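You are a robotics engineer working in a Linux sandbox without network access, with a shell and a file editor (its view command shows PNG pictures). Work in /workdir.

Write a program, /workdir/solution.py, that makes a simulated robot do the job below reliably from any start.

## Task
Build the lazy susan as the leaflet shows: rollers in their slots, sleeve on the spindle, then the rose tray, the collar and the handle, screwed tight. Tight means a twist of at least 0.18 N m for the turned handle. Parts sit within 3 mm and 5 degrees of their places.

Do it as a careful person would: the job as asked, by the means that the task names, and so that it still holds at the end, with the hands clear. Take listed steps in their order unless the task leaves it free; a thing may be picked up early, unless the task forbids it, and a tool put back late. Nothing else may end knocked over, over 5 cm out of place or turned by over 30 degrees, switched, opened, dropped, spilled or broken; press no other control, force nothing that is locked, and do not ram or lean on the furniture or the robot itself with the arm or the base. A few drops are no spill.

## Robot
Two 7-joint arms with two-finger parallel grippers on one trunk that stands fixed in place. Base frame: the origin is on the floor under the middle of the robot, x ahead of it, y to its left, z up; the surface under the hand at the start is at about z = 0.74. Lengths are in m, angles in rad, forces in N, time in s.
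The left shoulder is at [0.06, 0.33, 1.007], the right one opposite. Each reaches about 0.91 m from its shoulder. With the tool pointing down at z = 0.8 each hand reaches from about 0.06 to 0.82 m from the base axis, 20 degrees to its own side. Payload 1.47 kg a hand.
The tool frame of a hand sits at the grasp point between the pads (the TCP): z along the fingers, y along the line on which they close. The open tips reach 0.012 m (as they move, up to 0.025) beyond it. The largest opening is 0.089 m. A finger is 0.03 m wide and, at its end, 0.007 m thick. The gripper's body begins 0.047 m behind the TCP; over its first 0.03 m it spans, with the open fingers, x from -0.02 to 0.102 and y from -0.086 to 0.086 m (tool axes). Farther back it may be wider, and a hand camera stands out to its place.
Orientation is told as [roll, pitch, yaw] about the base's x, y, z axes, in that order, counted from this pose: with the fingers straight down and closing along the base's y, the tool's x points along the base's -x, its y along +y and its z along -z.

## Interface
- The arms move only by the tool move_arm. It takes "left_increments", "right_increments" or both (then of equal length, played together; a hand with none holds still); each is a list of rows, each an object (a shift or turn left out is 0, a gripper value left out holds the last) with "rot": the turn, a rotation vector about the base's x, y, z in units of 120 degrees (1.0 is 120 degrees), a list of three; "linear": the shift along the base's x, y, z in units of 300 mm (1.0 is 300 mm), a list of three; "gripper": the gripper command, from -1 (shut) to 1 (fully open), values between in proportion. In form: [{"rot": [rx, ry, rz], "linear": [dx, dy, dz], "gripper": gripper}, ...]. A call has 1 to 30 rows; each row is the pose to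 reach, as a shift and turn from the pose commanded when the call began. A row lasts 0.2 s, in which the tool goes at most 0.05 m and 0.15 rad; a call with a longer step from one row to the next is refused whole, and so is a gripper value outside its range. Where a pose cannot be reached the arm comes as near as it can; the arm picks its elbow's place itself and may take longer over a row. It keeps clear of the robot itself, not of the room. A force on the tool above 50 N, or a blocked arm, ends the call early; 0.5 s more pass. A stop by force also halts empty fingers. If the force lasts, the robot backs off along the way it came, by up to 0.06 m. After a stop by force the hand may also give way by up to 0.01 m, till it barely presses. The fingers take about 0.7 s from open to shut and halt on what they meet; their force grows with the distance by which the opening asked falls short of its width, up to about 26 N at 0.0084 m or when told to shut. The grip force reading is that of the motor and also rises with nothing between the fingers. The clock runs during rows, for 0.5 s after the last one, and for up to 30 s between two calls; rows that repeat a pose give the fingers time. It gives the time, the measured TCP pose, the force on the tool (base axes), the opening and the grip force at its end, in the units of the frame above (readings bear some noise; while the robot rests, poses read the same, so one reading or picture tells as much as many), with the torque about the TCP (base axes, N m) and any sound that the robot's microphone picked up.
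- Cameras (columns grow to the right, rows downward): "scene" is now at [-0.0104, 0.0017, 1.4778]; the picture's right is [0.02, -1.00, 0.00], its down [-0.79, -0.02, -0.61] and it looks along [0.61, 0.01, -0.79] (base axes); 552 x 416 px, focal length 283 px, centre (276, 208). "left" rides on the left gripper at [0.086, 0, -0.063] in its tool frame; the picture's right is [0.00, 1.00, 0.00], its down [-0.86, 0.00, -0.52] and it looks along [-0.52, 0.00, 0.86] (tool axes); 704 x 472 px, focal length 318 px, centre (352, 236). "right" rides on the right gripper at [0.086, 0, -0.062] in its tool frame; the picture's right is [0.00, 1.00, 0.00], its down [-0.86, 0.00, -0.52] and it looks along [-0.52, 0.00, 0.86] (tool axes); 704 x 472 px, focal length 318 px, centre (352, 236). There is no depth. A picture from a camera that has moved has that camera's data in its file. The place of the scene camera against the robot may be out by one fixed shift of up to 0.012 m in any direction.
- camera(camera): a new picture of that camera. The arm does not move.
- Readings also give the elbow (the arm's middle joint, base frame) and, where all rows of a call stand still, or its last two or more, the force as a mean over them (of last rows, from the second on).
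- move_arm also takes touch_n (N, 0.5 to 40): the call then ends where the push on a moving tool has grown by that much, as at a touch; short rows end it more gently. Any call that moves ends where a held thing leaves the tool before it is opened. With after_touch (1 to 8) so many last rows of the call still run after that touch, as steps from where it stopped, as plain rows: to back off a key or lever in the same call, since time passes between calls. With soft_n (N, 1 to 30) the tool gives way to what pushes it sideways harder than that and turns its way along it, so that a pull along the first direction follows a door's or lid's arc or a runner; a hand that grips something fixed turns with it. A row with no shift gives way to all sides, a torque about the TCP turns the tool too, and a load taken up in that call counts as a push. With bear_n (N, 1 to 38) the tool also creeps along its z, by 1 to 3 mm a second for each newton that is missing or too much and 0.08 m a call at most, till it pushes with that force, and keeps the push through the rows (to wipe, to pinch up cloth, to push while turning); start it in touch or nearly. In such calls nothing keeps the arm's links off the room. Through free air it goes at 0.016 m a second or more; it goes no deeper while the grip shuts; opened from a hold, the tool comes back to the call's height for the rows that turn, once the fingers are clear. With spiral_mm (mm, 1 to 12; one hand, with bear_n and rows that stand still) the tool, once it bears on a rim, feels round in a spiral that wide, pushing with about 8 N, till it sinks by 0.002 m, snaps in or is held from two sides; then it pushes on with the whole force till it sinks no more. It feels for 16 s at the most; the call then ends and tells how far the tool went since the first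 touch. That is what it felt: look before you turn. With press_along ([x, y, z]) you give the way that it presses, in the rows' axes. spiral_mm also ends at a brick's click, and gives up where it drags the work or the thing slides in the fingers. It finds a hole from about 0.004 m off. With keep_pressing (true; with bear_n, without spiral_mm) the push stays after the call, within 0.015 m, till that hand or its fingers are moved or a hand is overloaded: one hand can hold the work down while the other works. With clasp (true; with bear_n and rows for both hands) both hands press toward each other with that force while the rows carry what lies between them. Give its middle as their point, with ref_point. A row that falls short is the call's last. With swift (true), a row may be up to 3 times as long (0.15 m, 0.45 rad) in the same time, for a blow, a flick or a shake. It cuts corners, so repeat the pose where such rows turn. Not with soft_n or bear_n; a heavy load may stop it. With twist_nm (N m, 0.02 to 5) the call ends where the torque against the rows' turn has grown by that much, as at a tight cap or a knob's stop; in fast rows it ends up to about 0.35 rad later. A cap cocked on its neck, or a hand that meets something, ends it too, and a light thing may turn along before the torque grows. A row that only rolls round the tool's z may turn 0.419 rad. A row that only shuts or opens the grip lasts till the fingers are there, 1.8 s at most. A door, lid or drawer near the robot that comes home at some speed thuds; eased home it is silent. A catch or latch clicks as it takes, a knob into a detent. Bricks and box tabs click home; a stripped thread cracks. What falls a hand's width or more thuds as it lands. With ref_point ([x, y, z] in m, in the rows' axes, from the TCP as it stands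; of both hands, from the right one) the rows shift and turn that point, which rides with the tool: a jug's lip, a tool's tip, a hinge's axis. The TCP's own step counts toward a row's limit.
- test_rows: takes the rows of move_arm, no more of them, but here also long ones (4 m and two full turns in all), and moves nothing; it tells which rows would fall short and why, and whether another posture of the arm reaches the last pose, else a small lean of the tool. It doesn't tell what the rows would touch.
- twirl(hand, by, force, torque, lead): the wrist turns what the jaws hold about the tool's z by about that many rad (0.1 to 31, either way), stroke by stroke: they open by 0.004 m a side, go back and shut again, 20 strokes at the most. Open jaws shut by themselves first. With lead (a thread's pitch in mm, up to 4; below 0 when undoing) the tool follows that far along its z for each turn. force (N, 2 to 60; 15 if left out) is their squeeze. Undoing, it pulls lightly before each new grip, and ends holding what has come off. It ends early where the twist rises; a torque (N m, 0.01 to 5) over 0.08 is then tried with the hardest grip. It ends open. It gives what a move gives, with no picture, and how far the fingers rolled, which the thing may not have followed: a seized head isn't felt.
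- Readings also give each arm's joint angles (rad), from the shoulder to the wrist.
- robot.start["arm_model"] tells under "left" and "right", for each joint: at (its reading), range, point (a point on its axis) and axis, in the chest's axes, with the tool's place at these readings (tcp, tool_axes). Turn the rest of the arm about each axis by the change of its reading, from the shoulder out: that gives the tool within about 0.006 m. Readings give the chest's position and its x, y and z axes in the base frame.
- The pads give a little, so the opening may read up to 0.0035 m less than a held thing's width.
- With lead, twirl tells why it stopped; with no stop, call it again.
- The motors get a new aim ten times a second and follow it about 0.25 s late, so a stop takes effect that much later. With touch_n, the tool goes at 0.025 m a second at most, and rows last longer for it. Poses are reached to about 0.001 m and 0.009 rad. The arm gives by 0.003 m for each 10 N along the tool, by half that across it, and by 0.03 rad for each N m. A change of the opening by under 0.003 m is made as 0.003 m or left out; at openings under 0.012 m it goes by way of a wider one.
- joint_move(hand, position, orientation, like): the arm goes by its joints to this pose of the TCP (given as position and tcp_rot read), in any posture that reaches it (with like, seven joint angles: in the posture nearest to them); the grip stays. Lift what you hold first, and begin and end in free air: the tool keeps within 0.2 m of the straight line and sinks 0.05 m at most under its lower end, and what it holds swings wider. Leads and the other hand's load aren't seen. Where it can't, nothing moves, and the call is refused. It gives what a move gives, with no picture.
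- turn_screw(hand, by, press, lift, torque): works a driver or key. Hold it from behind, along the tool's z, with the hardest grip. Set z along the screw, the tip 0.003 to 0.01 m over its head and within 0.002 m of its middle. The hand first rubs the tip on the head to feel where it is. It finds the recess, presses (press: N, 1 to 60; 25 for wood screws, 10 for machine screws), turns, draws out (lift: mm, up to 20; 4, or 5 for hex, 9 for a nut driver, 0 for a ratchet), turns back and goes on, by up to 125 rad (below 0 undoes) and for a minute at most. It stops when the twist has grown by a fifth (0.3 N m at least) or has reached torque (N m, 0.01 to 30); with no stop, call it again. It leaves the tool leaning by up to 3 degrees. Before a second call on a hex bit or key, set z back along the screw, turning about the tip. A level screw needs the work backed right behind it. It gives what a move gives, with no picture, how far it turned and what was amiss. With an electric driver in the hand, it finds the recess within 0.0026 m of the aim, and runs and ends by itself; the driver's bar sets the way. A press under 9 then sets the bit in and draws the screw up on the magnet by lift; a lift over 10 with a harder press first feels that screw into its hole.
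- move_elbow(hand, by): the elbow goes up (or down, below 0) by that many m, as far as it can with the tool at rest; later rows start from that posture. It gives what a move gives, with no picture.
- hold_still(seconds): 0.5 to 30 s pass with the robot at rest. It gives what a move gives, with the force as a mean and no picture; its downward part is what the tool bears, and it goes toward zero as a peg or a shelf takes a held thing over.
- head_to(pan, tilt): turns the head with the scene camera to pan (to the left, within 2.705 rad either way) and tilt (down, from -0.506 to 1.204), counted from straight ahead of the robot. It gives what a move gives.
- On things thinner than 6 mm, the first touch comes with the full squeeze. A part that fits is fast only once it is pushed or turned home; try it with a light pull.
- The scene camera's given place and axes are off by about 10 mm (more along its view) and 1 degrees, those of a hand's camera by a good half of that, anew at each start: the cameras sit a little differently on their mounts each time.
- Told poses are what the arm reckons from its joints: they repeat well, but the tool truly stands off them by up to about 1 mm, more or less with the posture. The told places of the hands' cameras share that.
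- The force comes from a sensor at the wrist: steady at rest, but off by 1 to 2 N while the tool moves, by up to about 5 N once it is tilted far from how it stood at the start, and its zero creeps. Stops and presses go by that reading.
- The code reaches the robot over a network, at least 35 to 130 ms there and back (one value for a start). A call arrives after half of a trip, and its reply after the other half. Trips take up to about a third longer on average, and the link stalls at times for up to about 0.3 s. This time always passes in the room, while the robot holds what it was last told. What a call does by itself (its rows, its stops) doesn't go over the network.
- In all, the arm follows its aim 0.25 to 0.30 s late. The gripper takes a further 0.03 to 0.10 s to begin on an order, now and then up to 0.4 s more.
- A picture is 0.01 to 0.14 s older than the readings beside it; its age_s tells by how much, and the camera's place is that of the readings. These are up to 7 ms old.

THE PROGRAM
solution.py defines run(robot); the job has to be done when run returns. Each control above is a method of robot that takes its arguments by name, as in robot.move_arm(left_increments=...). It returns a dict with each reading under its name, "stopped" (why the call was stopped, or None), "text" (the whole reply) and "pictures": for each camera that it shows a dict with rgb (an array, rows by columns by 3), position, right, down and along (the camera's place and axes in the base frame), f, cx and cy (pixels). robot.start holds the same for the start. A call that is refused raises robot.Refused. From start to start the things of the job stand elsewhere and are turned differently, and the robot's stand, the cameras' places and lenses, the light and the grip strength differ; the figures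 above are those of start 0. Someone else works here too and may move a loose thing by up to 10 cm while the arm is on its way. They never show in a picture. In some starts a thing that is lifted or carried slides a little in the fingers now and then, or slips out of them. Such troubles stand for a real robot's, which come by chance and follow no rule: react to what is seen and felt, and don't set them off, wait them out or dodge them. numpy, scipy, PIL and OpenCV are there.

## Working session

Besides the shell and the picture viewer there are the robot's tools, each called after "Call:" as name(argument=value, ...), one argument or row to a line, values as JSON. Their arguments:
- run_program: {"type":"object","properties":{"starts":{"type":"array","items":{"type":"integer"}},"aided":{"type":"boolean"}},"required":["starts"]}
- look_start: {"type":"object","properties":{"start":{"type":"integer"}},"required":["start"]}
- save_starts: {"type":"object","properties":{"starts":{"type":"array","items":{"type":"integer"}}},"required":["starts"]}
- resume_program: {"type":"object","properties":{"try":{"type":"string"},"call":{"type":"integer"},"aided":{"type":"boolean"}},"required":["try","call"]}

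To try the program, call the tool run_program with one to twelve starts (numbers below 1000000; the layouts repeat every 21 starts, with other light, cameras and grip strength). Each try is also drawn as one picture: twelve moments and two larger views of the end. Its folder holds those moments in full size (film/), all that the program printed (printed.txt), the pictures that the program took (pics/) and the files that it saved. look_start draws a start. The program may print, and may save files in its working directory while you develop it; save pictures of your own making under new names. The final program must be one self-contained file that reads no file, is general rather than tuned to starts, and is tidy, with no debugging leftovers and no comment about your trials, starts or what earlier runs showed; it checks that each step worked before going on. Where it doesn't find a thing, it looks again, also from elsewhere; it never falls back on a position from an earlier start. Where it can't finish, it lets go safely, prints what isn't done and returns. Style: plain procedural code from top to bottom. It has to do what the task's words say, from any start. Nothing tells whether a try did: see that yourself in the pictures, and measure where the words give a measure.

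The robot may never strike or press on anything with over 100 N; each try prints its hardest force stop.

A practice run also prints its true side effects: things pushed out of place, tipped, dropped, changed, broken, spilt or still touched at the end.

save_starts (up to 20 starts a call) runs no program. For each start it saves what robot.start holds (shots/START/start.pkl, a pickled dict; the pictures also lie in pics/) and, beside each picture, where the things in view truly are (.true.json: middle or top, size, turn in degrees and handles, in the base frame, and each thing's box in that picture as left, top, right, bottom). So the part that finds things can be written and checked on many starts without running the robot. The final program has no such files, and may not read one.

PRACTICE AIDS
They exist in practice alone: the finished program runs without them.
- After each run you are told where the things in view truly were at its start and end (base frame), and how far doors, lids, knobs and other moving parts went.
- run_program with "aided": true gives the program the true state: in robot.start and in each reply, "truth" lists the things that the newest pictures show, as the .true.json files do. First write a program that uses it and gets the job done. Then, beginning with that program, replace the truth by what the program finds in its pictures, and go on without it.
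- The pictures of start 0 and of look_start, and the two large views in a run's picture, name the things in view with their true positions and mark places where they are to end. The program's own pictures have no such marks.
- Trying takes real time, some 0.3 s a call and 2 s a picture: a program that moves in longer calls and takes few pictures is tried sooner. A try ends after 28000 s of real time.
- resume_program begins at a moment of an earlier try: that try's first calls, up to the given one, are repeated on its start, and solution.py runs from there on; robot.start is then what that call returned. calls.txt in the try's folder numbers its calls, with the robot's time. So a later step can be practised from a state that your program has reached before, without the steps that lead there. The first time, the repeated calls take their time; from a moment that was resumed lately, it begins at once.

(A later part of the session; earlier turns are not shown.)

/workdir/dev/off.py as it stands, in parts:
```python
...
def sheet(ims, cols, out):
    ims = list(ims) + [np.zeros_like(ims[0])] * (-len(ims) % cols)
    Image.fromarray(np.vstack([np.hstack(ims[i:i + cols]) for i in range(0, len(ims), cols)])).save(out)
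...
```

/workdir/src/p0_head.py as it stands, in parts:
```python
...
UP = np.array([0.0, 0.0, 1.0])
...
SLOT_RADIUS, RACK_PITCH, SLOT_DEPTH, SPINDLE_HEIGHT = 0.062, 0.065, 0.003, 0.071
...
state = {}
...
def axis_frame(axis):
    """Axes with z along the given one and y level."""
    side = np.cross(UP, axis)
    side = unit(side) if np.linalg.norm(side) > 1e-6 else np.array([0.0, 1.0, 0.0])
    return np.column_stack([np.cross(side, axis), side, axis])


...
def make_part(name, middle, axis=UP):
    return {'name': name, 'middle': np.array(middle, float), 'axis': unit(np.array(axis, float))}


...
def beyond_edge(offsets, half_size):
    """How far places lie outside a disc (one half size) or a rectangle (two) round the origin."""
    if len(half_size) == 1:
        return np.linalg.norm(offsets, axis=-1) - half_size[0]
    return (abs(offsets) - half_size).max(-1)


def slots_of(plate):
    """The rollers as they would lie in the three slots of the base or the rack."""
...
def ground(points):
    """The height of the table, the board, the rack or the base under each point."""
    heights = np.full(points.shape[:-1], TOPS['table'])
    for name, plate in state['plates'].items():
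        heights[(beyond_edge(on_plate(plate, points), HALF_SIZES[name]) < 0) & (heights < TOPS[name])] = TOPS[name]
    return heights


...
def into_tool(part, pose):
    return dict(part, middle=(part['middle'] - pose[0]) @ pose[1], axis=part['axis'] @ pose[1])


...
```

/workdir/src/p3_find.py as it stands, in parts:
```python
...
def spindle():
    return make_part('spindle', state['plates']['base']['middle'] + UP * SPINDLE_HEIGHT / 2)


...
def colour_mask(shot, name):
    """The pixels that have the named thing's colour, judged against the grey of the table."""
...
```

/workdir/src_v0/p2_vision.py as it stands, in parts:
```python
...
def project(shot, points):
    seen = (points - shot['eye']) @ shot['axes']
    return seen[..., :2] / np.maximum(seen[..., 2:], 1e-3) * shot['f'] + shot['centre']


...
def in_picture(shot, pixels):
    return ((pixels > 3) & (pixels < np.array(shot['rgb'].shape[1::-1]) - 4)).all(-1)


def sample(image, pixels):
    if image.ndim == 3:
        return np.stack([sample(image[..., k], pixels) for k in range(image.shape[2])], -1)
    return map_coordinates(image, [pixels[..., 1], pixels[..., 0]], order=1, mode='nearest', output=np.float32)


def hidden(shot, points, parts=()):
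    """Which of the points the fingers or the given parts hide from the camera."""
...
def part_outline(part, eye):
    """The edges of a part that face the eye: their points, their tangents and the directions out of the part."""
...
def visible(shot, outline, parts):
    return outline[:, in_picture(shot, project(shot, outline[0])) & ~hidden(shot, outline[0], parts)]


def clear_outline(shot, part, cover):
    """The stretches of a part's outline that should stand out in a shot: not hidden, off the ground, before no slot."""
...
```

View /workdir/runs/014_start13/film.png

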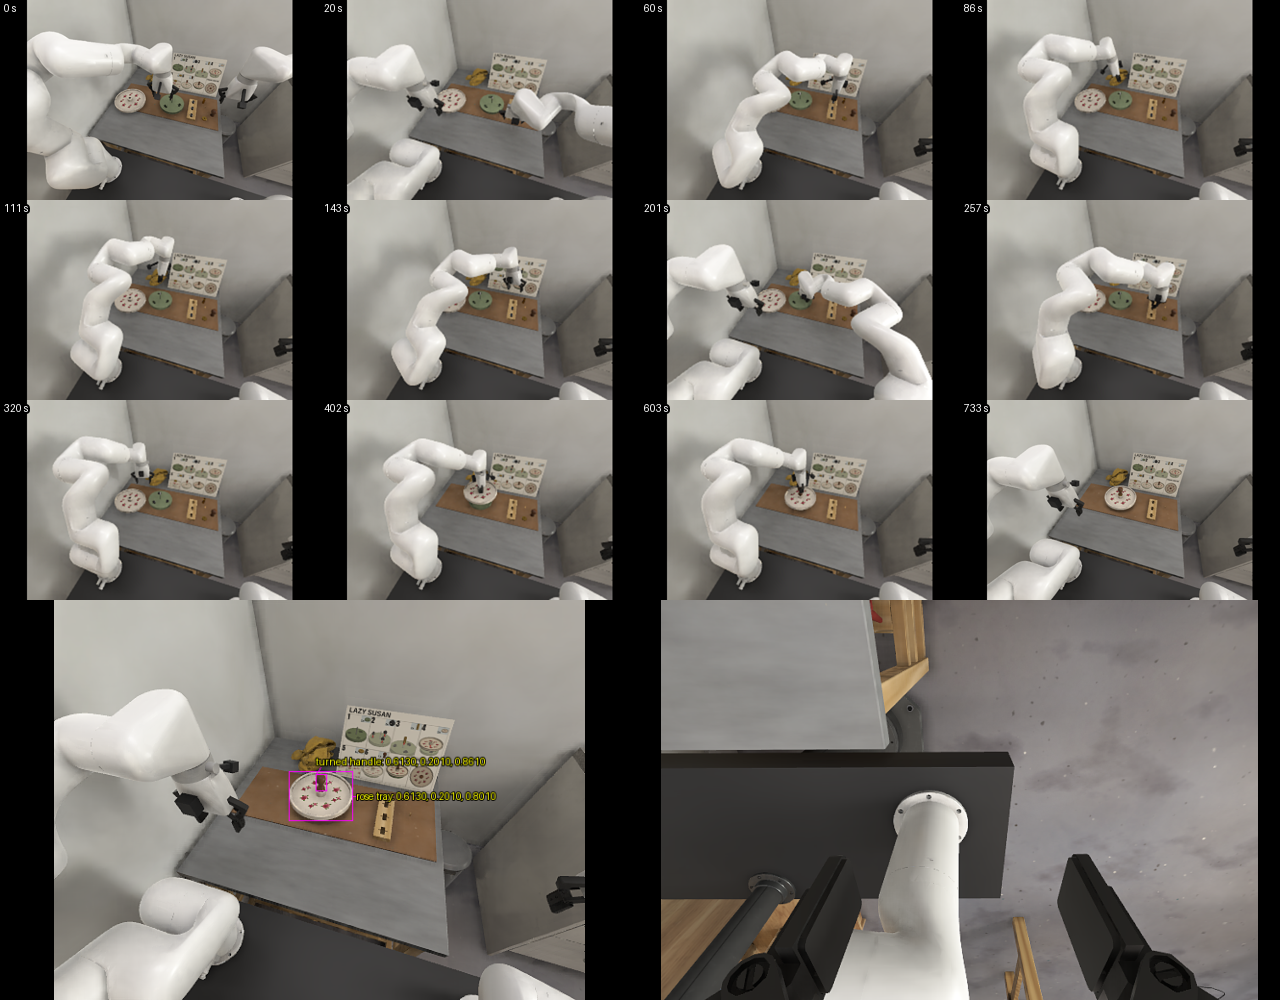

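```bash
cd /workdir && cat > v/log <<'E'
#!/bin/sh
grep -v "^    \.\|^  refit\|^  base" $1/log.txt | sed 's/ q0.00 o0.00//g' | cut -c1-${2:-300}
E
chmod +x v/log 2>/dev/null; ls v | head -3; cp v/log ./lg; chmod +x lg; ./lg runs/014_start0; echo; ./lg runs/014_start18
```

```text
a.png
b.png
collar.png
board board [676.  66. 746.] 0.0 q0.00  TRUE 
mount [  8.4  -3.2 -11.3  -2.   -5.7  -6.3] q0.99
mount [ 3.5  4.4 -2.9 -2.2 -1.7 -0.5] q0.99
find_plate rack None  TRUE [661, 57, 754] y-90 t0
find_plate base base [625.9  56.8 769.6] 0.5 q0.89  TRUE [626, 56, 794] y-90 t0
find_plate rack rack [ 643.  -143.5  767.6] 0.5 q0.83  TRUE [661, 57, 754] y-90 t0
  found tray pic 12 ['tray [603.3 323.3 764.9] az176 tilt0.0 q0.71 o0.79']  TRUE [603, 323, 765] y-168 t0
  found roller pic 14 ['roller [ 578.  -144.2  764.6] az91 tilt90.0', 'roller [ 643.  -143.5  764.6] az91 tilt90.0', 'roller [ 708.  -142.9  764.6] az91 tilt90.0']  TRUE [577, -144, 765] y-180 t90;[642, -144, 765] y-180 t90;[707, -143, 765] y-180 t90
  found sleeve pic 14 ['sleeve [ 752.9 -123.7  771.7] az45 tilt0.0 q0.60 o0.79']  TRUE [754, -124, 772] y97 t0
  found collar pic 14 ['collar [ 639.4 -242.7  750. ] az-115 tilt0.0 q0.95 o0.93']  TRUE [640, -243, 750] y127 t0
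  found handle pic 14 ['handle [ 603.  -310.8  762.5] az-56 tilt74.8 q0.62 o0.54']  TRUE [601, -312, 764] y134 t84
PLAN call 54 roller [ 708.  -142.9  764.6] az91 tilt90.0 -> ('right', 'roller [ 0.   0.  29.1] az90 tilt90.0', 'cost0.00', 'tilt0')
  picked
  hold pic 16 roller [ 0.   0.  29.1] az90 tilt90.0 -> roller [-2.3  0.  37.9] az90 tilt90.0 q0.57 o0.00 world roller [594.9 109.5 800.5] az-59 tilt89.9 q0.57 o0.00  TRUE [577, -144, 765] y-180 t90;[642, -144, 765] y-180 t90;[594, 109, 806] y-129 t90
  hold pic 17 roller [-2.3  0.  37.9] az90 tilt90.0 q0.57 o0.00 -> roller [-1.8  0.  40.6] az90 tilt90.0 q0.64 o0.00 world roller [595.    2.3 799.9] az-119 tilt90.0 q0.64 o0.00  TRUE [577, -144, 765] y-180 t90;[642, -144, 765] y-180 t90;[596, 2, 808] y151 t90
  work_in roller [594.8   2.5 767.4] az-120 tilt90.0 drop 0.001 tcp [602.5  -1.9 807. ] tilt10
  in
  found roller pic 19 ['roller [594.9   2.7 766.4] az-120 tilt90.0', 'roller [ 643.  -143.5  764.6] az91 tilt90.0']  TRUE [577, -144, 765] y-180 t90;[642, -144, 765] y-180 t90;[594, 2, 767] y150 t90
  found roller pic 21 ['roller [594.9   2.7 766.4] az-120 tilt90.0', 'roller [ 578.  -144.2  764.6] az91 tilt90.0', 'roller [ 643.  -143.5  764.6] az91 tilt90.0']  TRUE [577, -144, 765] y-180 t90;[642, -144, 765] y-180 t90;[594, 2, 767] y150 t90
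PLAN call 98 roller [ 643.  -143.5  764.6] az91 tilt90.0 -> ('right', 'roller [ 0.   0.  29.1] az90 tilt90.0', 'cost0.00', 'tilt0')
  picked
  hold pic 23 roller [ 0.   0.  29.1] az90 tilt90.0 -> roller [-2.   0.1 36.5] az90 tilt90.0 q0.60 o0.00 world roller [594.9 110.3 802.6] az-60 tilt90.2 q0.60 o0.00  TRUE [577, -144, 765] y-180 t90;[594, 110, 811] y32 t90;[595, 2, 767] y150 t90
  hold pic 24 roller [-2.   0.1 36.5] az90 tilt90.0 q0.60 o0.00 -> roller [-1.9  0.1 36.1] az90 tilt90.0 q0.58 o0.00 world roller [594.3 110.3 803.1] az-60 tilt90.2 q0.58 o0.00  TRUE [577, -144, 765] y-180 t90;[594, 110, 811] y31 t90;[595, 2, 767] y150 t90
  work_in roller [594.1 110.  767. ] az120 tilt90.0 drop 0.001 tcp [587.5 106.3 802.4] tilt15
  in
  found roller pic 26 ['roller [594.4 109.7 766.4] az120 tilt90.0', 'roller [595.1   2.3 766.4] az-120 tilt90.0', 'roller [ 578.  -144.2  764.6] az91 tilt90.0']  TRUE [577, -144, 765] y-180 t90;[594, 110, 767] y30 t90;[595, 2, 767] y150 t90
  found roller pic 28 ['roller [595.1   2.3 766.4] az-120 tilt90.0', 'roller [ 578.  -144.2  764.6] az91 tilt90.0']  TRUE [577, -144, 765] y-180 t90;[594, 110, 767] y30 t90;[595, 2, 767] y150 t90
PLAN call 140 roller [ 578.  -144.2  764.6] az91 tilt90.0 -> ('right', 'roller [ 0.   0.  29.1] az90 tilt90.0', 'cost0.00', 'tilt0')
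  picked
  hold pic 30 roller [ 0.   0.  29.1] az90 tilt90.0 -> roller [-0.5 -0.  28.1] az90 tilt90.0 q0.65 o0.00 world roller [687.9  56.4 810.7] az-179 tilt90.0 q0.65 o0.00  TRUE [688, 57, 811] y90 t90;[594, 110, 767] y30 t90;[595, 2, 767] y150 t90
  work_in roller [687.6  57.  774.4] az0 tilt90.0 drop 0.008 tcp [687.7  44.7 799.6] tilt25
  in
  found roller pic 32 ['roller [687.4  57.  766.5] az0 tilt90.0', 'roller [594.  110.  766.5] az120 tilt90.0', 'roller [594.8   2.6 766.5] az-120 tilt90.0']  TRUE [688, 56, 767] y90 t90;[594, 110, 767] y30 t90;[595, 2, 767] y150 t90
PLAN call 170 sleeve [ 752.9 -123.7  771.7] az45 tilt0.0 q0.60 o0.79 -> ('right', 'sleeve [-3.1  0.  25.6] az0 tilt165.0', 'cost0.16', 'tilt15')
  picked
  hold pic 34 sleeve [-3.1  0.  25.6] az0 tilt165.0 -> sleeve [-3.2  0.  25.7] az0 tilt165.0 q0.77 o0.00 world sleeve [624.6  56.6 885.7] az-53 tilt0.4 q0.77 o0.00  TRUE [624, 56, 885] y126 t0
  work_in sleeve [625.4  56.4 795. ] az0 tilt0.0 drop None tcp [623.   53.6 820.6] tilt15
  in
  found sleeve pic 36 ['sleeve [625.6  54.1 796.2] az-103 tilt0.3 q0.91 o0.80']  TRUE [626, 54, 796] y124 t0
PLAN call 201 tray [603.3 323.3 764.9] az176 tilt0.0 q0.71 o0.79 -> ('left', 'tray [ 0.   0.  18.6] az0 tilt180.0', 'cost0.00', 'tilt0')
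  picked
  hold pic 38 tray [ 0.   0.  18.6] az0 tilt180.0 -> tray [-0.2 -0.  19.2] az-167 tilt180.0 q0.70 o0.00 world tray [626.3  53.3 879.5] az-82 tilt0.1 q0.70 o0.00  TRUE [626, 53, 880] y171 t0
  work_in tray [626.3  53.9 800.3] az0 tilt0.0 drop None tcp [626.5  53.9 819.5] tilt0
  in
  found tray pic 40 []  TRUE [627, 54, 801] y171 t0
  found tray pic 40 ['tray [627.1  53.6 800.1] az-160 tilt0.0 q0.91 o0.82']  TRUE [627, 54, 801] y171 t0
PLAN call 231 collar [ 639.4 -242.7  750. ] az-115 tilt0.0 q0.95 o0.93 -> ('right', 'collar [ 0.   0.  20.9] az0 tilt180.0', 'cost0.00', 'tilt0')
  picked
  hold pic 42 collar [ 0.   0.  20.9] az0 tilt180.0 -> collar [-0.1 -0.  21.9] az49 tilt180.0 q0.88 o0.00 world collar [626.3  53.8 862.9] az-44 tilt0.1 q0.88 o0.00  TRUE [626, 54, 864] y107 t0
  work_in collar [626.3  53.9 824.8] az0 tilt0.0 drop None tcp [626.3  54.  846.7] tilt0
  in
  found tray pic 44 []  TRUE [627, 54, 801] y170 t0
  found collar pic 44 ['collar [626.3  54.6 825.2] az-91 tilt1.3 q0.73 o0.75']  TRUE [626, 55, 826] y107 t0
  found handle pic 46 ['handle [ 597.1 -315.6  764. ] az-48 tilt82.4 q0.92 o0.73']  TRUE [597, -316, 764] y-160 t83
PLAN call 265 handle [ 597.1 -315.6  764. ] az-48 tilt82.4 q0.92 o0.73 -> ('right', 'handle [-9.2  0.  20.1] az0 tilt135.0', 'cost0.47', 'tilt38')
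  picked
  hold pic 48 handle [-9.2  0.  20.1] az0 tilt135.0 -> handle [-9.   0.  20.5] az0 tilt135.0 q0.90 o0.00 world handle [441.5 -43.4 870.5] az-52 tilt0.2 q0.90 o0.00  TRUE [442, -44, 870] y167 t1
  found handle pic 50 ['handle [441.5 -42.4 771. ] az-155 tilt0.0 q0.94 o0.83']  TRUE [442, -42, 771] y167 t0
PLAN call 293 handle [441.5 -42.4 771. ] az-155 tilt0.0 q0.94 o0.83 -> ('right', 'handle [ 0.   0.  23.9] az0 tilt180.0', 'cost0.00', 'tilt0')
  picked
  hold pic 52 handle [ 0.   0.  23.9] az0 tilt180.0 -> handle [ 0.2  0.1 24. ] az54 tilt180.0 q0.64 o0.00 world handle [625.8  54.  891.3] az-148 tilt0.1 q0.64 o0.00  TRUE [626, 54, 891] y-123 t1
  work_in handle [626.3  53.9 859.8] az0 tilt0.0 drop None tcp [626.1  53.8 883.8] tilt0
  in
  TIGHT [-0.06, -0.01, 0.33]
  found tray pic 54 []  TRUE [629, 53, 801] y173 t0
  found handle pic 54 ['handle [628.1  53.1 861. ] az20 tilt2.6 q0.89 o0.82']  TRUE [628, 53, 861] y-126 t0
END real 982s sim 731s calls 330 ['roller [688.3  54.2 766.3] az0 tilt90.0', 'roller [595.  107.5 766.3] az120 tilt90.0', 'roller [595.5   0.1 766.3] az-120 tilt90.0', 'sleeve [625.6  54.1 796.2] az-103 tilt0.3 q0.91 o0.80', 'tray [627.1  53.6 800.1] az-160 tilt0.0 q0.91 o0.82', 'collar [626.3  54.6

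board board [688.  84. 746.] 0.0 q0.00  TRUE 
mount [ -2.1  -4.9  -9.8   5.8 -10.7   3.1] q0.98
mount [ 0.2  2.  -1.7 -2.8 10.7 -1.9] q0.99
find_plate rack rack [680.1 -94.3 766.7] 0.1 q0.84  TRUE [700, 105, 754] y-90 t0
find_plate base base [709.2  94.  768. ] 115.4 q0.91  TRUE [709, 93, 794] y-95 t0
  found tray pic 10 ['tray [641.  393.4 765. ] az81 tilt0.0 q0.43 o0.71']  TRUE [641, 394, 765] y7 t0
  found roller pic 12 ['roller [615.1 -94.4 763.7] az90 tilt90.0', 'roller [680.1 -94.3 763.7] az90 tilt90.0', 'roller [745.1 -94.1 763.7] az90 tilt90.0']  TRUE [615, -95, 765] y-180 t90;[680, -95, 765] y-180 t90;[745, -95, 765] y-180 t90
  found sleeve pic 12 ['sleeve [ 797.  -173.8  769.1] az-174 tilt0.7 q0.86 o0.84']  TRUE [795, -174, 772] y-143 t0
  found collar pic 12 ['collar [ 666.5 -152.8  750. ] az-63 tilt0.0 q0.49 o0.95']  TRUE [666, -154, 750] y48 t0
  found handle pic 12 ['handle [ 643.3 -257.1  761.3] az116 tilt84.8 q0.85 o0.68']  TRUE [642, -256, 764] y-64 t84
PLAN call 50 roller [745.1 -94.1 763.7] az90 tilt90.0 -> ('right', 'roller [-8.   0.  31.1] az90 tilt90.0', 'cost0.44', 'tilt10')
  picked
  hold pic 14 roller [-8.   0.  31.1] az90 tilt90.0 -> roller [-7.1 -0.  29.1] az90 tilt90.0 q0.51 o0.00 world roller [682.6 151.7 808.5] az-64 tilt90.0 q0.51 o0.00  TRUE [615, -95, 765] y-180 t90;[680, -95, 765] y-180 t90;[682, 152, 808] y30 t90
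  work_in roller [682.1 149.3 769.4] az115 tilt90.0 drop 0.003 tcp [676.8 146.8 798.8] tilt25
  in
  found roller pic 16 ['roller [682.3 149.2 766.6] az115 tilt90.0', 'roller [680.1 -94.3 763.7] az90 tilt90.0']  TRUE [615, -95, 765] y-180 t90;[680, -95, 765] y-180 t90;[682, 149, 767] y25 t90
  found roller pic 18 ['roller [682.3 149.2 766.6] az115 tilt90.0', 'roller [615.1 -94.4 763.7] az90 tilt90.0', 'roller [680.1 -94.3 763.7] az90 tilt90.0']  TRUE [615, -95, 765] y-180 t90;[680, -95, 765] y-180 t90;[682, 149, 767] y25 t90
PLAN call 91 roller [680.1 -94.3 763.7] az90 tilt90.0 -> ('right', 'roller [ 0.   0.  31.1] az90 tilt90.0', 'cost0.20', 'tilt0')
  picked
  hold pic 20 roller [ 0.   0.  31.1] az90 tilt90.0 -> roller [ 0.   0.  31.1] az90 tilt90.0 world roller [673.5  42.2 807.1] az-125 tilt89.9  TRUE [615, -95, 765] y-180 t90;[673, 42, 808] y-36 t90;[682, 149, 767] y25 t90
  work_in roller [673.4  42.6 771.7] az-125 tilt90.0 drop 0.005 tcp [664.7  48.7 800.9] tilt20
  in
  found roller pic 22 ['roller [682.1 149.2 766.8] az115 tilt90.0', 'roller [673.4  42.2 766.8] az-125 tilt90.0']  TRUE [615, -95, 765] y-180 t90;[674, 42, 767] y-34 t90;[682, 149, 767] y25 t90
PLAN call 123 roller [615.1 -94.4 763.7] az90 tilt90.0 -> ('left', 'roller [ 0.   0.  31.1] az90 tilt90.0', 'cost0.20', 'tilt5')
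  picked
  hold pic 24 roller [ 0.   0.  31.1] az90 tilt90.0 -> roller [ 0.   0.  31.1] az90 tilt90.0 world roller [770.3  88.  809.7] az-5 tilt82.1  TRUE [770, 88, 811] y-84 t82;[674, 42, 767] y-34 t90;[682, 149, 767] y25 t90
  work_in roller [771.   89.5 773.8] az-5 tilt82.0 drop 0.008 tcp [767.8 100.5 802.7] tilt21
  in
  found roller pic 26 ['roller [680.3 150.3 765.3] az115 tilt90.0', 'roller [671.7  43.2 765.3] az-125 tilt90.0', 'roller [768.7  89.3 765.3] az-5 tilt90.0']  TRUE [768, 88, 767] y-95 t90;[672, 43, 767] y-34 t90;[680, 149, 767] y25 t90
PLAN call 157 sleeve [ 797.  -173.8  769.1] az-174 tilt0.7 q0.86 o0.84 -> ('right', 'sleeve [ 6.9  0.  25.6] az0 tilt165.0', 'cost0.46', 'tilt16')
  picked
  hold pic 28 sleeve [ 6.9  0.  25.6] az0 tilt165.0 -> sleeve [ 7.4  0.  23.7] az0 tilt165.0 q0.67 o0.00 world sleeve [706.3  94.  886.8] az110 tilt0.2 q0.67 o0.00  TRUE [706, 94, 887] y-123 t1
  work_in sleeve [705.6  93.4 795.2] az0 tilt0.0 drop None tcp [694.7  85.9 816.2] tilt15
  in
  found sleeve pic 30 ['sleeve [705.5  93.5 796.1] az-144 tilt0.6 q0.87 o0.80']  TRUE [706, 93, 796] y-123 t0
PLAN call 188 tray [641.  393.4 765. ] az81 tilt0.0 q0.43 o0.71 -> ('left', 'tray [ 0.   0.  18.6] az0 tilt180.0', 'cost0.00', 'tilt0')
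  picked
  hold pic 32 tray [ 0.   0.  18.6] az0 tilt180.0 -> tray [-0.   0.  19.4] az-172 tilt180.0 q0.66 o0.00 world tray [706.1  94.  879. ] az48 tilt0.0 q0.66 o0.00  TRUE [705, 93, 879] y-20 t0
  work_in tray [705.9  93.6 800.7] az0 tilt0.0 drop None tcp [705.9  93.6 820.2] tilt0
  in
  found tray pic 34 []  TRUE [705, 92, 801] y-20 t0
  found tray pic 34 ['tray [705.1  93.1 798.9] az154 tilt0.3 q0.72 o0.77']  TRUE [705, 92, 801] y-20 t0
PLAN call 218 collar [ 666.5 -152.8  750. ] az-63 tilt0.0 q0.49 o0.95 -> ('right', 'collar [-0.1  0.  21.9] az0 tilt165.0', 'cost0.56', 'tilt15')
  picked
  hold pic 36 collar [-0.1  0.  21.9] az0 tilt165.0 -> collar [-0.8  0.  24.8] az0 tilt165.0 q0.85 o0.00 world collar [706.   93.1 861.3] az128 tilt0.3 q0.85 o0.00  TRUE [706, 93, 862] y10 t0
  work_in collar [705.9  93.6 825.2] az0 tilt0.0 drop None tcp [701.9  89.6 849.4] tilt15
  in
  found tray pic 38 ['tray [704.9  92.2 795.8] az-109 tilt2.6 q0.60 o0.76']  TRUE [705, 92, 801] y-20 t0
  found collar pic 38 ['collar [705.4  93.8 824.2] az168 tilt13.2 q0.58 o0.68']  TRUE [706, 93, 826] y10 t0
PLAN call 246 collar [705.4  93.8 824.2] az168 tilt13.2 q0.58 o0.68 -> ('left', 'collar [ 0.   0.  20.9] az0 tilt180.0', 'cost0.00', 'tilt13')
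  picked
  hold pic 40 collar [ 0.   0.  20.9] az0 tilt180.0 -> collar [-0.  -0.  21.7] az0 tilt170.7 q0.76 o0.00 world collar [706.   93.4 864.1] az1 tilt9.3 q0.76 o0.00  TRUE [706, 93, 865] y15 t13
  hold pic 41 collar [-0.  -0.  21.7] az0 tilt170.7 q0.76 o0.00 -> collar [ 0.  -0.1 21.6] az0 tilt170.7 q0.72 o0.00 world collar [705.7  93.9 865.5] az69 tilt0.0 q0.72 o0.00  TRUE [705, 93, 866] y15 t4
  work_in collar [705.9  93.6 825.2] az0 tilt0.0 drop None tcp [702.4  93.5 846.6] tilt9
  in
  found tray pic 43 ['tray [705.9  93.1 794.3] az-114 tilt2.1 q0.52 o0.76']  TRUE [706, 92, 801] y-21 t0
  found collar pic 43 ['collar [706.   94.2 821.2] az139 tilt20.7 q0.54 o0.65']  TRUE [705, 93, 826] y15 t0
PLAN call 278 collar [706.   94.2 821.2] az139 tilt20.7 q0.54 o0.65 -> ('left', 'collar [ 0.1  0.  20.9] az180 tilt165.0', 'cost0.39', 'tilt6')
  LAST LOOK FAILED
  picked
  hold pic 45 collar [ 0.1  0.  20.9] az180 tilt165.0 -> collar [ 0.5  0.  22.6] az0 tilt177.1 q0.57 o0.00 world collar [706.   93.9 862.9] az-135 tilt17.8 q0.57 o0.00  TRUE [705, 92, 865] y-78 t21
  hold pic 46 collar [ 0.5  0.  22.6] az0 tilt177.1 q0.57 o0.00 -> collar [ 0.5  0.  22.5] az0 tilt177.1 q0.67 o0.00 world collar [706.   93.7 865.4] az107 tilt0.1 q0.67 o0.00  TRUE [705, 92, 867] y-45 t3
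  work_in collar [705.9  93.6 825.2] az0 tilt0.0 drop None tcp [706.2  95.2 847.7] tilt3
  in
  found tray pic 48 ['tray [707.4  94.7 789. ] az67 tilt0.0 q0.45 o0.72']  TRUE [706, 94, 801] y-21 t0
  found collar pic 48 ['collar [706.3  93.1 823.5] az-124 tilt2.0 q0.79 o0.69']  TRUE [706, 93, 826] y-46 t0
PLAN call 309 handle [ 643.3 -257.1  761.3] az116 tilt84.8 q0.85 o0.68 -> ('right', 'handle [-3.5  0.  22.1] az180 tilt150.0', 'cost0.61', 'tilt55')
  LAST LOOK FAILED
  PICK FAILED
  found handle pic 51 ['handle [ 647.8 -253.6  763.7] az114 tilt82.0 q0.93 o0.66']  TRUE [648, -254, 764] y2 t83
PLAN call 326 handle [ 647.8 -253.6  763.7] az114 tilt82.0 q0.93 o0.66 -> ('right', 'handle [ 6.5  0.  28.1] az180 tilt150.0', 'cost0.56', 'tilt52')
  picked
  hold pic 53 handle [ 6.5  0.  28.1] az180 tilt150.0 -> handle [ 6.9  0.1 28.6] az180 tilt150.0 q0.85 o0.00 world handle [479.3   5.4 870.8] az-167 tilt0.2 q0.85 o0.00  TRUE [480, 5, 871] y-8 t1
  found handle pic 55 ['handle [479.7   6.2 771. ] az-81 tilt0.0 q0.91 o0.78']  TRUE [480, 6, 771] y-8 t0
PLAN call 354 handle [479.7   6.2 771. ] az-81 tilt0.0 q0.91 o0.78 -> ('left', 'handle [ 0.   0.  23.9] az0 tilt180.0', 'cost0.00', 'tilt0')
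  picked
  hold pic 57 handle [ 0.   0.  23.9] az0 tilt180.0 -> handle [-0.3 -0.1 24. ] az124 tilt180.0 q0.87 o0.00 world handle [705.8  94.1 891.7] az167 tilt0.2 q0.87 o0.00  TRUE [705, 93, 892] y8 t0
  work_in handle [705.9  93.6 860.2] az0 tilt0.0 drop None tcp [706.2  93.7 884.2] tilt0
  in
  TIGHT [-0.04, 0.03, 0.31]
  found tray pic 59 []  TRUE [706, 95, 801] y-21 t0
  found handle pic 59 ['handle [705.2  94.9 859. ] az-11 tilt3.3 q0.83 o0.78']  TRUE [705, 94, 861] y-3 t0
END real 993s sim 794s calls 398 ['roller [679.4 149.6 766.7] az115 tilt90.0', 'roller [670.7  42.6 766.7] az-125 tilt90.0', 'roller [767.7  88.6 766.7] az-5 tilt90.0', 'sleeve [705.5  93.5 796.1] az-144 tilt0.6 q0.87 o0.80', 'tray [705.1  93.1 798.9] az154 tilt0.3 q0.72 o0.77', 'collar [706.3  93.1
```

```bash
cd /workdir && rm -f v/log; cat dev/off.py; ls dev; ls runs/014_start13 runs/014_start13/pics | head -30
```

```text
import pickle, json, sys, time, glob, types
from PIL import Image
for f in sorted(glob.glob('/workdir/src/p*.py')): exec(compile(open(f).read(), f, 'exec'))
np.set_printoptions(precision=4, suppress=True, linewidth=200)
state.update(solids={}, mounts={}, grey={}, plates={}, parts=[], aims={}, taken=[], dice=np.random.default_rng(0))
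MOUNTS = pickle.load(open('/workdir/dev/mounts.pkl', 'rb'))
STARTS = [1, 4, 6, 8, 13, 14, 16, 19]
def shots_of(n):
    L = pickle.load(open(f'/workdir/runs/005_start{n}/log.pkl', 'rb')); out = []
    for p in L:
        axes = Rotation.from_matrix(np.c_[p['right'], p['down'], p['along']]).as_matrix()
        s = dict(camera=p['cam'], rgb=p['rgb'].astype(np.float32), f=p['f'], centre=np.array([351.5, 235.5]), pose=(p['pose'][0], axes @ CAMERA_AXES.T), opening=p['opening'], tag=p['tag'], truth=p['truth'])
        out.append(mounted(s, MOUNTS[n, p['cam']]))
    return out
def truth(L, name):
    return [t for p in L for t in p['truth'] or [] if name in t['name']][0]
def sheet(ims, cols, out):
    ims = list(ims) + [np.zeros_like(ims[0])] * (-len(ims) % cols)
    Image.fromarray(np.vstack([np.hstack(ims[i:i + cols]) for i in range(0, len(ims), cols)])).save(out)
def overlay(part, s, px=350, cover=(), grow=1.3):
    plate = 'angle' in part
    O = plate_outline(part) if plate else part_outline(part, s['eye'])
    full = project(s, O[0]); O = visible(s, O, cover) if plate else clear_outline(s, part, cover)
    uv = project(s, O[0]); c = project(s, part['middle']); h = min(abs(full - c).max() * grow, 380); k = px / 2 / h
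    im = cv2.warpAffine(s['rgb'].astype(np.uint8), np.array([[k, 0, px / 2 - k * c[0]], [0, k, px / 2 - k * c[1]]]), (px, px), flags=cv2.INTER_CUBIC)
    for u in (uv - c) * k + px / 2: cv2.circle(im, tuple(np.round(u).astype(int).tolist()), 1, (0, 255, 255), -1)
    cv2.putText(im, '%.2f' % part.get('quality', 0), (4, 16), 0, 0.55, (255, 255, 0), 1)
    return im
def tell(p):
    if p is None: return None
    if 'angle' in p: return '%s %s %.1f q%.2f' % (p['name'], (p['middle'] * 1000).round(1), math.degrees(p['angle']), p.get('quality', 0))
    a = p['axis']
    return '%s %s az%.0f tilt%.1f q%.2f o%.2f' % (p['name'], (p['middle'] * 1000).round(1), math.degrees(math.atan2(a[1], a[0])), math.degrees(math.acos(np.clip(a[2], -1, 1))), p.get('quality', 0), p.get('overlap', 0))
ba.pkl
ba.py
col.py
e1.py
e2.py
e3.py
e4.py
e5.py
e6.py
e7.py
fing.py
hooks.py
iktest.py
kin0.py
lib0.py
lib1.py
mont.py
mounts.pkl
off.py
prof.py
t1.py
t2.py
t3.py
t4.py
t5.py
t6.py
t7.py
vis0.py
runs/014_start13:
calls.txt
film
film.png
log.txt
pics
printed.txt
shots.pkl
solution.py

runs/014_start13/pics:
000_left.json
000_left.png
000_right.json
000_right.png
000_scene.json
000_scene.png
005_scene.json
005_scene.png
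011_right.json
011_right.png
014_right.json
014_right.png
017_right.json
017_right.png
026_left.json
026_left.png
029_left.json
029_left.png
033_left.json
```

```bash
cd /workdir && cat >> dev/off.py <<'E'
def load(run):
    L = pickle.load(open(f'/workdir/runs/{run}/shots.pkl', 'rb'))
    for s in L: s['rgb'] = cv2.imdecode(s['rgb'], 1).astype(np.float32)
    return L
def enter(s):
    state.update(plates={k: dict(v) for k, v in s['plates'].items()}, parts=[dict(p) for p in s['parts']], grey=s['grey'])
def trues(s, name):
    key = {'base': 'green base'}.get(name, name)
    return [t for t in s['truth'] or [] if key in t['name']]
def crop(s, centre, half, px=350, gain=1.0, marks=()):
    c = project(s, np.array(centre, float)); h = half * s['f'] / ((np.array(centre) - s['eye']) @ s['axes'][:, 2]); k = px / 2 / h
    im = cv2.warpAffine(np.clip(255 * (s['rgb'] / 255) ** (1 / gain), 0, 255).astype(np.uint8), np.array([[k, 0, px / 2 - k * c[0]], [0, k, px / 2 - k * c[1]]]), (px, px), flags=cv2.INTER_CUBIC)
    for pts, col in marks:
        for u in (project(s, pts) - c) * k + px / 2: cv2.circle(im, tuple(np.round(u).astype(int).tolist()), 1, col, -1)
    return im
E
cat > /tmp/a.py <<'E'
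exec(open('/workdir/dev/off.py').read())
ims=[]
for run,ks in [('014_start13',[14,22,32]),('014_start0',[16,23,30]),('014_start18',[14,20,24])]:
    L=load(run)
    for k in ks:
        s=L[k]; enter(s)
        t=max(trues(s,'roller'),key=lambda t:t['centre'][2])
        p=make_part('roller',t['centre'],s['pose'][1][:,1])
        print(run,k,into_tool(p,s['pose'])['middle']*1000, s['opening'])
        ims.append(crop(s,p['middle'],0.04,400,1.5,[(clear_outline(s,p,[])[0],(0,255,255))]))
sheet(ims,3,'/workdir/v/a.png')
print(L[14]['truth'][0])
E
python3 /tmp/a.py
```

```text
014_start13 14 [ 0.2738 -0.4195 30.4565] 0.0139
014_start13 22 [-0.0124 -0.179  30.7485] 0.0139
014_start13 32 [ 1.1005  0.7389 30.7601] 0.0139
014_start0 16 [-1.9378 -0.0031 32.2742] 0.014
014_start0 23 [-0.626  -0.19   28.0924] 0.014
014_start0 30 [-1.1507 -0.1336 28.0624] 0.014
014_start18 14 [-7.6543 -0.5497 29.3626] 0.0139
014_start18 20 [ 0.0866  0.4646 30.2024] 0.0139
014_start18 24 [-0.4501 -0.1646 29.9316] 0.0139
{'name': 'round green base', 'centre': [0.709, 0.093, 0.794], 'size': [0.19, 0.19, 0.096], 'yaw': -95.0, 'tilt': 0, 'foot_top_z': [0.746, 0.841]}
```

View /workdir/v/a.png

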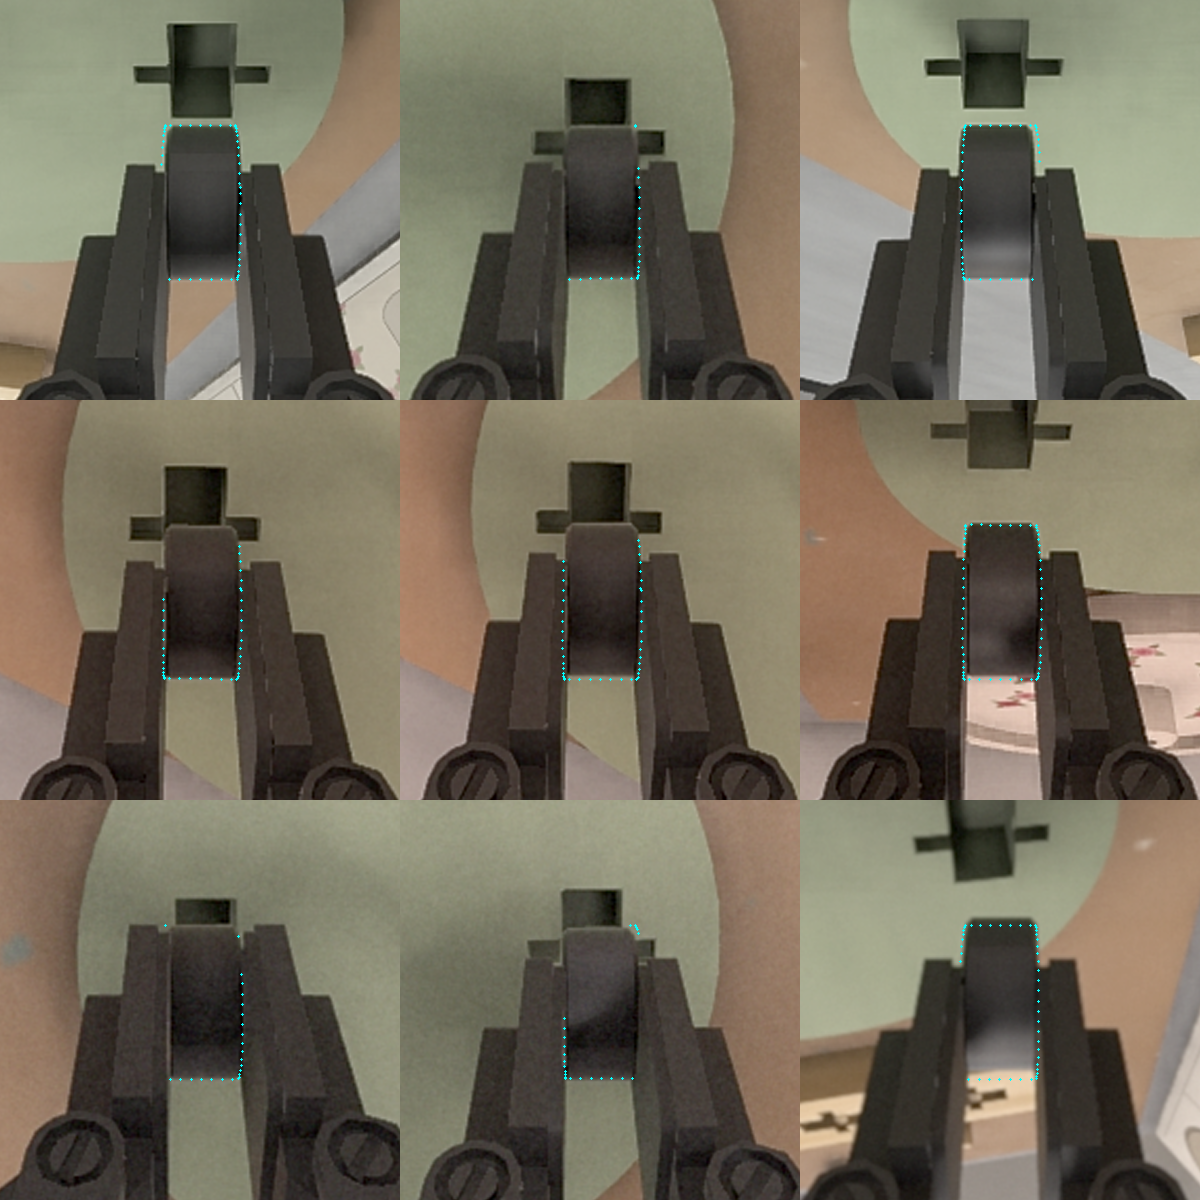

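```bash
cd /workdir && cat > /tmp/a.py <<'E'
exec(open('/workdir/dev/off.py').read())
ims=[]
L=load('014_start13')
for ks,n in [((25,26),0),((33,34),0),((35,36),2),((38,39),2)]:
    enter(L[ks[1]]); slot=slots_of(state['plates']['base'])[n]
    for k in ks:
        s=L[k]
        ims.append(crop(s,slot['middle'],0.04,300,1.0))
        m=dict(s,rgb=np.dstack([colour_mask(s,'roller')*255]*3))
        ims.append(crop(m,slot['middle'],0.04,300,1.0,[(visible(s,part_outline(slot,s['eye']),[slot,spindle()])[0],(255,0,0))]))
sheet(ims,4,'/workdir/v/a.png')
Image.fromarray(np.hstack([L[54]['rgb'],L[55]['rgb']]).astype(np.uint8)).save('/workdir/v/b.png')
E
python3 /tmp/a.py; grep -n -A14 "PLAN call 294" runs/014_start13/log.txt | cut -c1-220
```

```text
393:PLAN call 294 handle [ 581.  -206.9  777. ] az-139 tilt0.0 q0.88 o0.79 -> ('right', 'handle [ 0.   0.  23.9] az0 tilt180.0 q0.00 o0.00', 'cost0.00', 'tilt0')
394-    . 295 joint l t467 [ 240.1  329.9 1050.4] F [0.1, 0.1, -0.4] T [-0.01, 0.02, -0.01] w 0.0883   
395-    . 296 joint r t470 [ 581.3 -206.6  930.9] F [-0.2, -0.1, 0.2] T [0.03, -0.04, 0.01] w 0.0316   
396-    . 297 move_ r t471 [ 580.7 -206.7  901. ] F [-0.6, 0.1, 0.3] T [-0.01, -0.08, 0.0] w 0.0316   
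397-    . 298 move_ r t472 [ 580.8 -206.7  901. ] F [-0.6, 0.1, 0.2] T [0.0, -0.08, -0.01] w 0.0528   
398-    . 299 move_ r t474 [ 581.  -206.8  850.7] F [-0.2, -0.2, 0.3] T [0.03, -0.03, 0.01] w 0.0528 {'touch_n': 6}  
399-    . pic 54 right call 301
400-  refit handle [ 581.  -206.9  777. ] az-139 tilt0.0 q0.88 o0.79 -> handle [ 581.2 -207.4  777. ] az30 tilt0.0 q0.74 o0.79  TRUE [581, -207, 777] y90 t0
401-    . 302 move_ r t477 [ 581.3 -207.5  825.9] F [0.1, 0.0, -0.1] T [0.01, 0.0, -0.01] w 0.0528 {'touch_n': 4}  
402-    . 303 move_ r t479 [ 581.1 -207.   800.3] F [0.0, 0.2, 0.2] T [-0.02, 0.01, 0.01] w 0.0528 {'touch_n': 4}  
403-    . 304 move_ r t481 [ 581.1 -207.   801.6] F [0.0, 0.3, 0.1] T [-0.03, -0.01, 0.01] w 0.0389   
404-    . 305 move_ r t483 [ 581.  -207.3  901.1] F [-0.4, 0.0, -0.1] T [0.0, -0.06, 0.0] w 0.0389   
405-  picked
406-    . 306 move_ r t484 [ 580.9 -207.5  930.2] F [-0.4, -0.4, -0.6] T [0.06, -0.07, 0.0] w 0.0389   
407-    . 307 joint r t487 [388.5  42.8 931.1] F [-0.3, -0.1, -0.4] T [0.02, -0.04, 0.0] w 0.0389   
```

View /workdir/v/a.png

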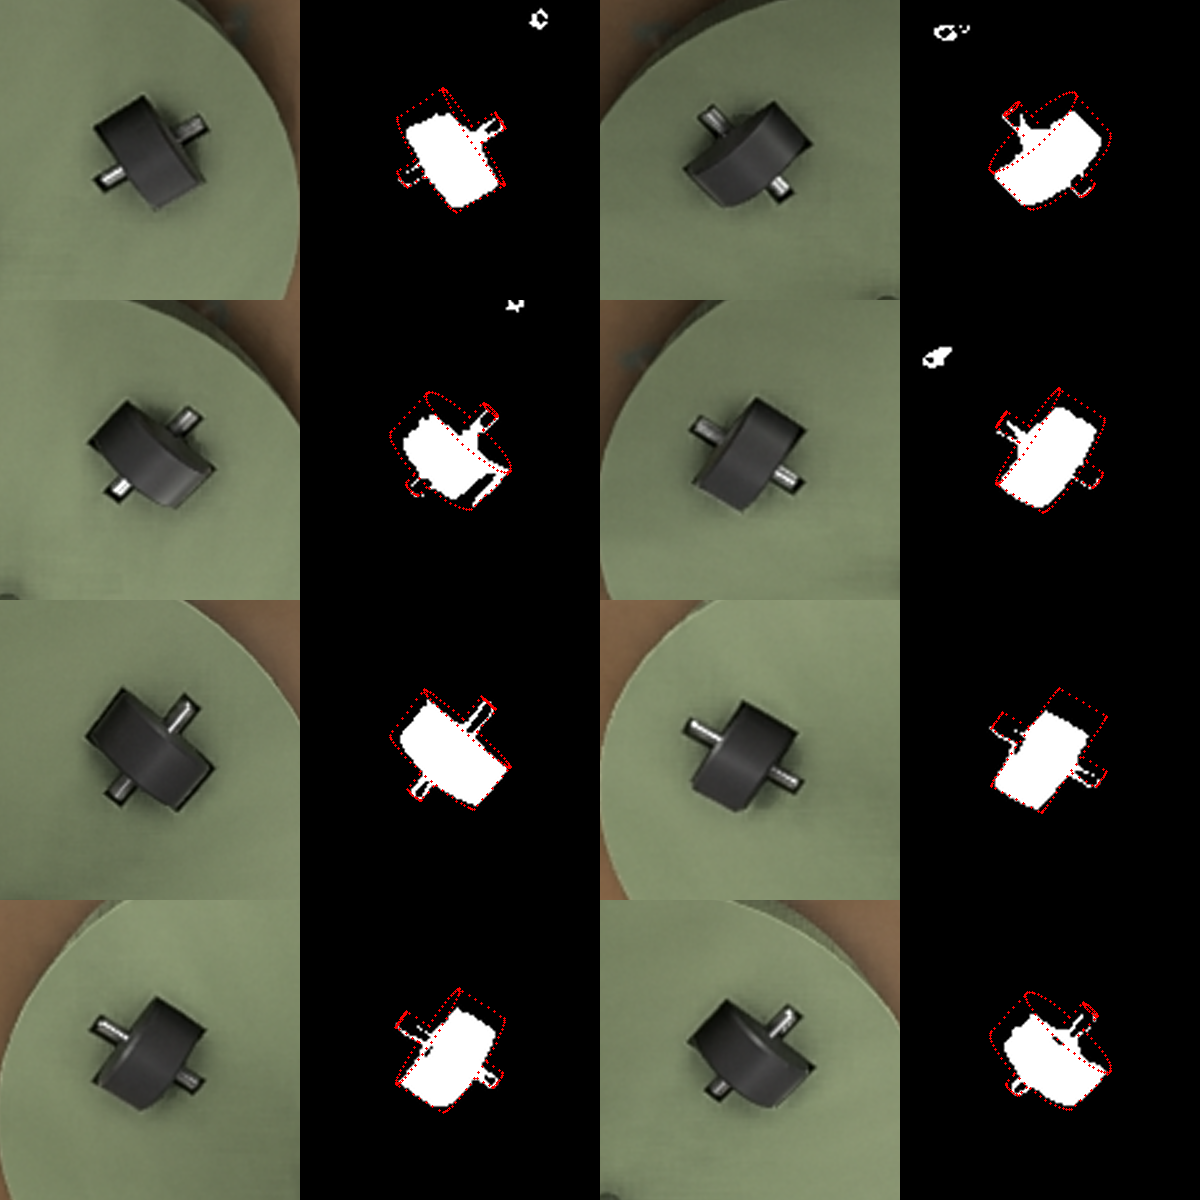

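View /workdir/v/b.png

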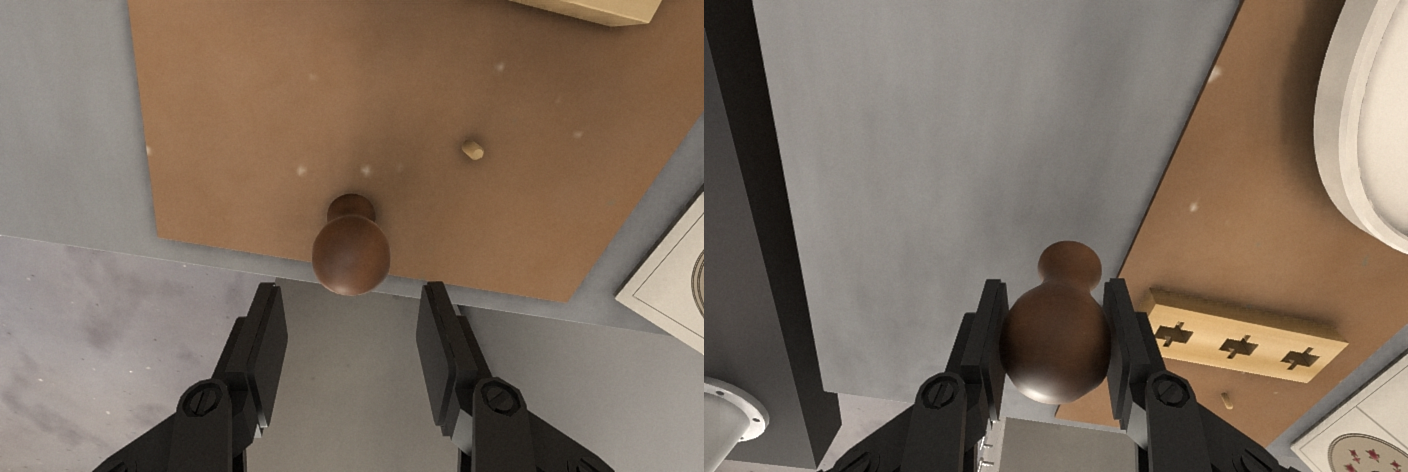

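```bash
cd /workdir && cat > /tmp/a.py <<'E'
exec(open('/workdir/dev/off.py').read())
def stats(slot, shots, cover):
    offsets = np.indices((61, 61)).reshape(2, -1).T - 30
    points = slot['middle'] + SLOT_DEPTH * UP + offsets / 1000 @ axis_frame(slot['axis'])[:, [2, 1]].T
    top = np.minimum(beyond_edge(offsets, (7.7, 16)), beyond_edge(offsets, (16, 3))) > 1
    top &= ground(points) > slot['middle'][2]
    out=[]
    for shot in shots:
        pixels = project(shot, points)
        seen = top & in_picture(shot, pixels) & ~hidden(shot, points, cover)
        dark = sample(colour_mask(shot, 'roller'), pixels)
        behind = cv2.blur(hidden(shot, points, [slot]).reshape(61, 61).astype(np.float32), (3, 3)).ravel()
        c=dark[seen & (behind > 0.99)]
        out.append((len(c), round(float(c.mean()),2) if len(c) else None, int(dark[seen & (behind < 0.01)].sum())))
    return out
L=load('014_start13')
for ks in [(17,18),(25,26),(27,28),(33,34),(35,36),(38,39)]:
    enter(L[ks[1]])
    print(ks,[stats(slot,[L[k] for k in ks],[spindle()]) for slot in slots_of(state['plates']['base'])])
E
python3 /tmp/a.py
```

```text
(17, 18) [[(32, 1.0, 0), (23, 0.76, 0)], [(16, 0.0, 0), (55, 0.0, 0)], [(96, 0.0, 0), (82, 0.0, 0)]]
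(25, 26) [[(0, None, 0), (7, 0.99, 0)], [(0, None, 0), (114, 0.0, 1)], [(63, 0.74, 0), (0, None, 0)]]
(27, 28) [[(23, 1.0, 0), (143, 0.95, 5)], [(0, None, 0), (0, None, 0)], [(59, 0.99, 0), (10, 1.0, 0)]]
(33, 34) [[(7, 0.79, 0), (0, None, 0)], [(0, None, 0), (69, 0.88, 0)], [(111, 0.94, 0), (0, None, 0)]]
(35, 36) [[(18, 1.0, 0), (124, 0.97, 1)], [(59, 0.96, 0), (9, 1.0, 0)], [(0, None, 0), (0, None, 0)]]
(38, 39) [[(68, 0.93, 0), (0, None, 0)], [(0, None, 1), (111, 0.93, 1)], [(0, None, 0), (7, 1.0, 0)]]
```

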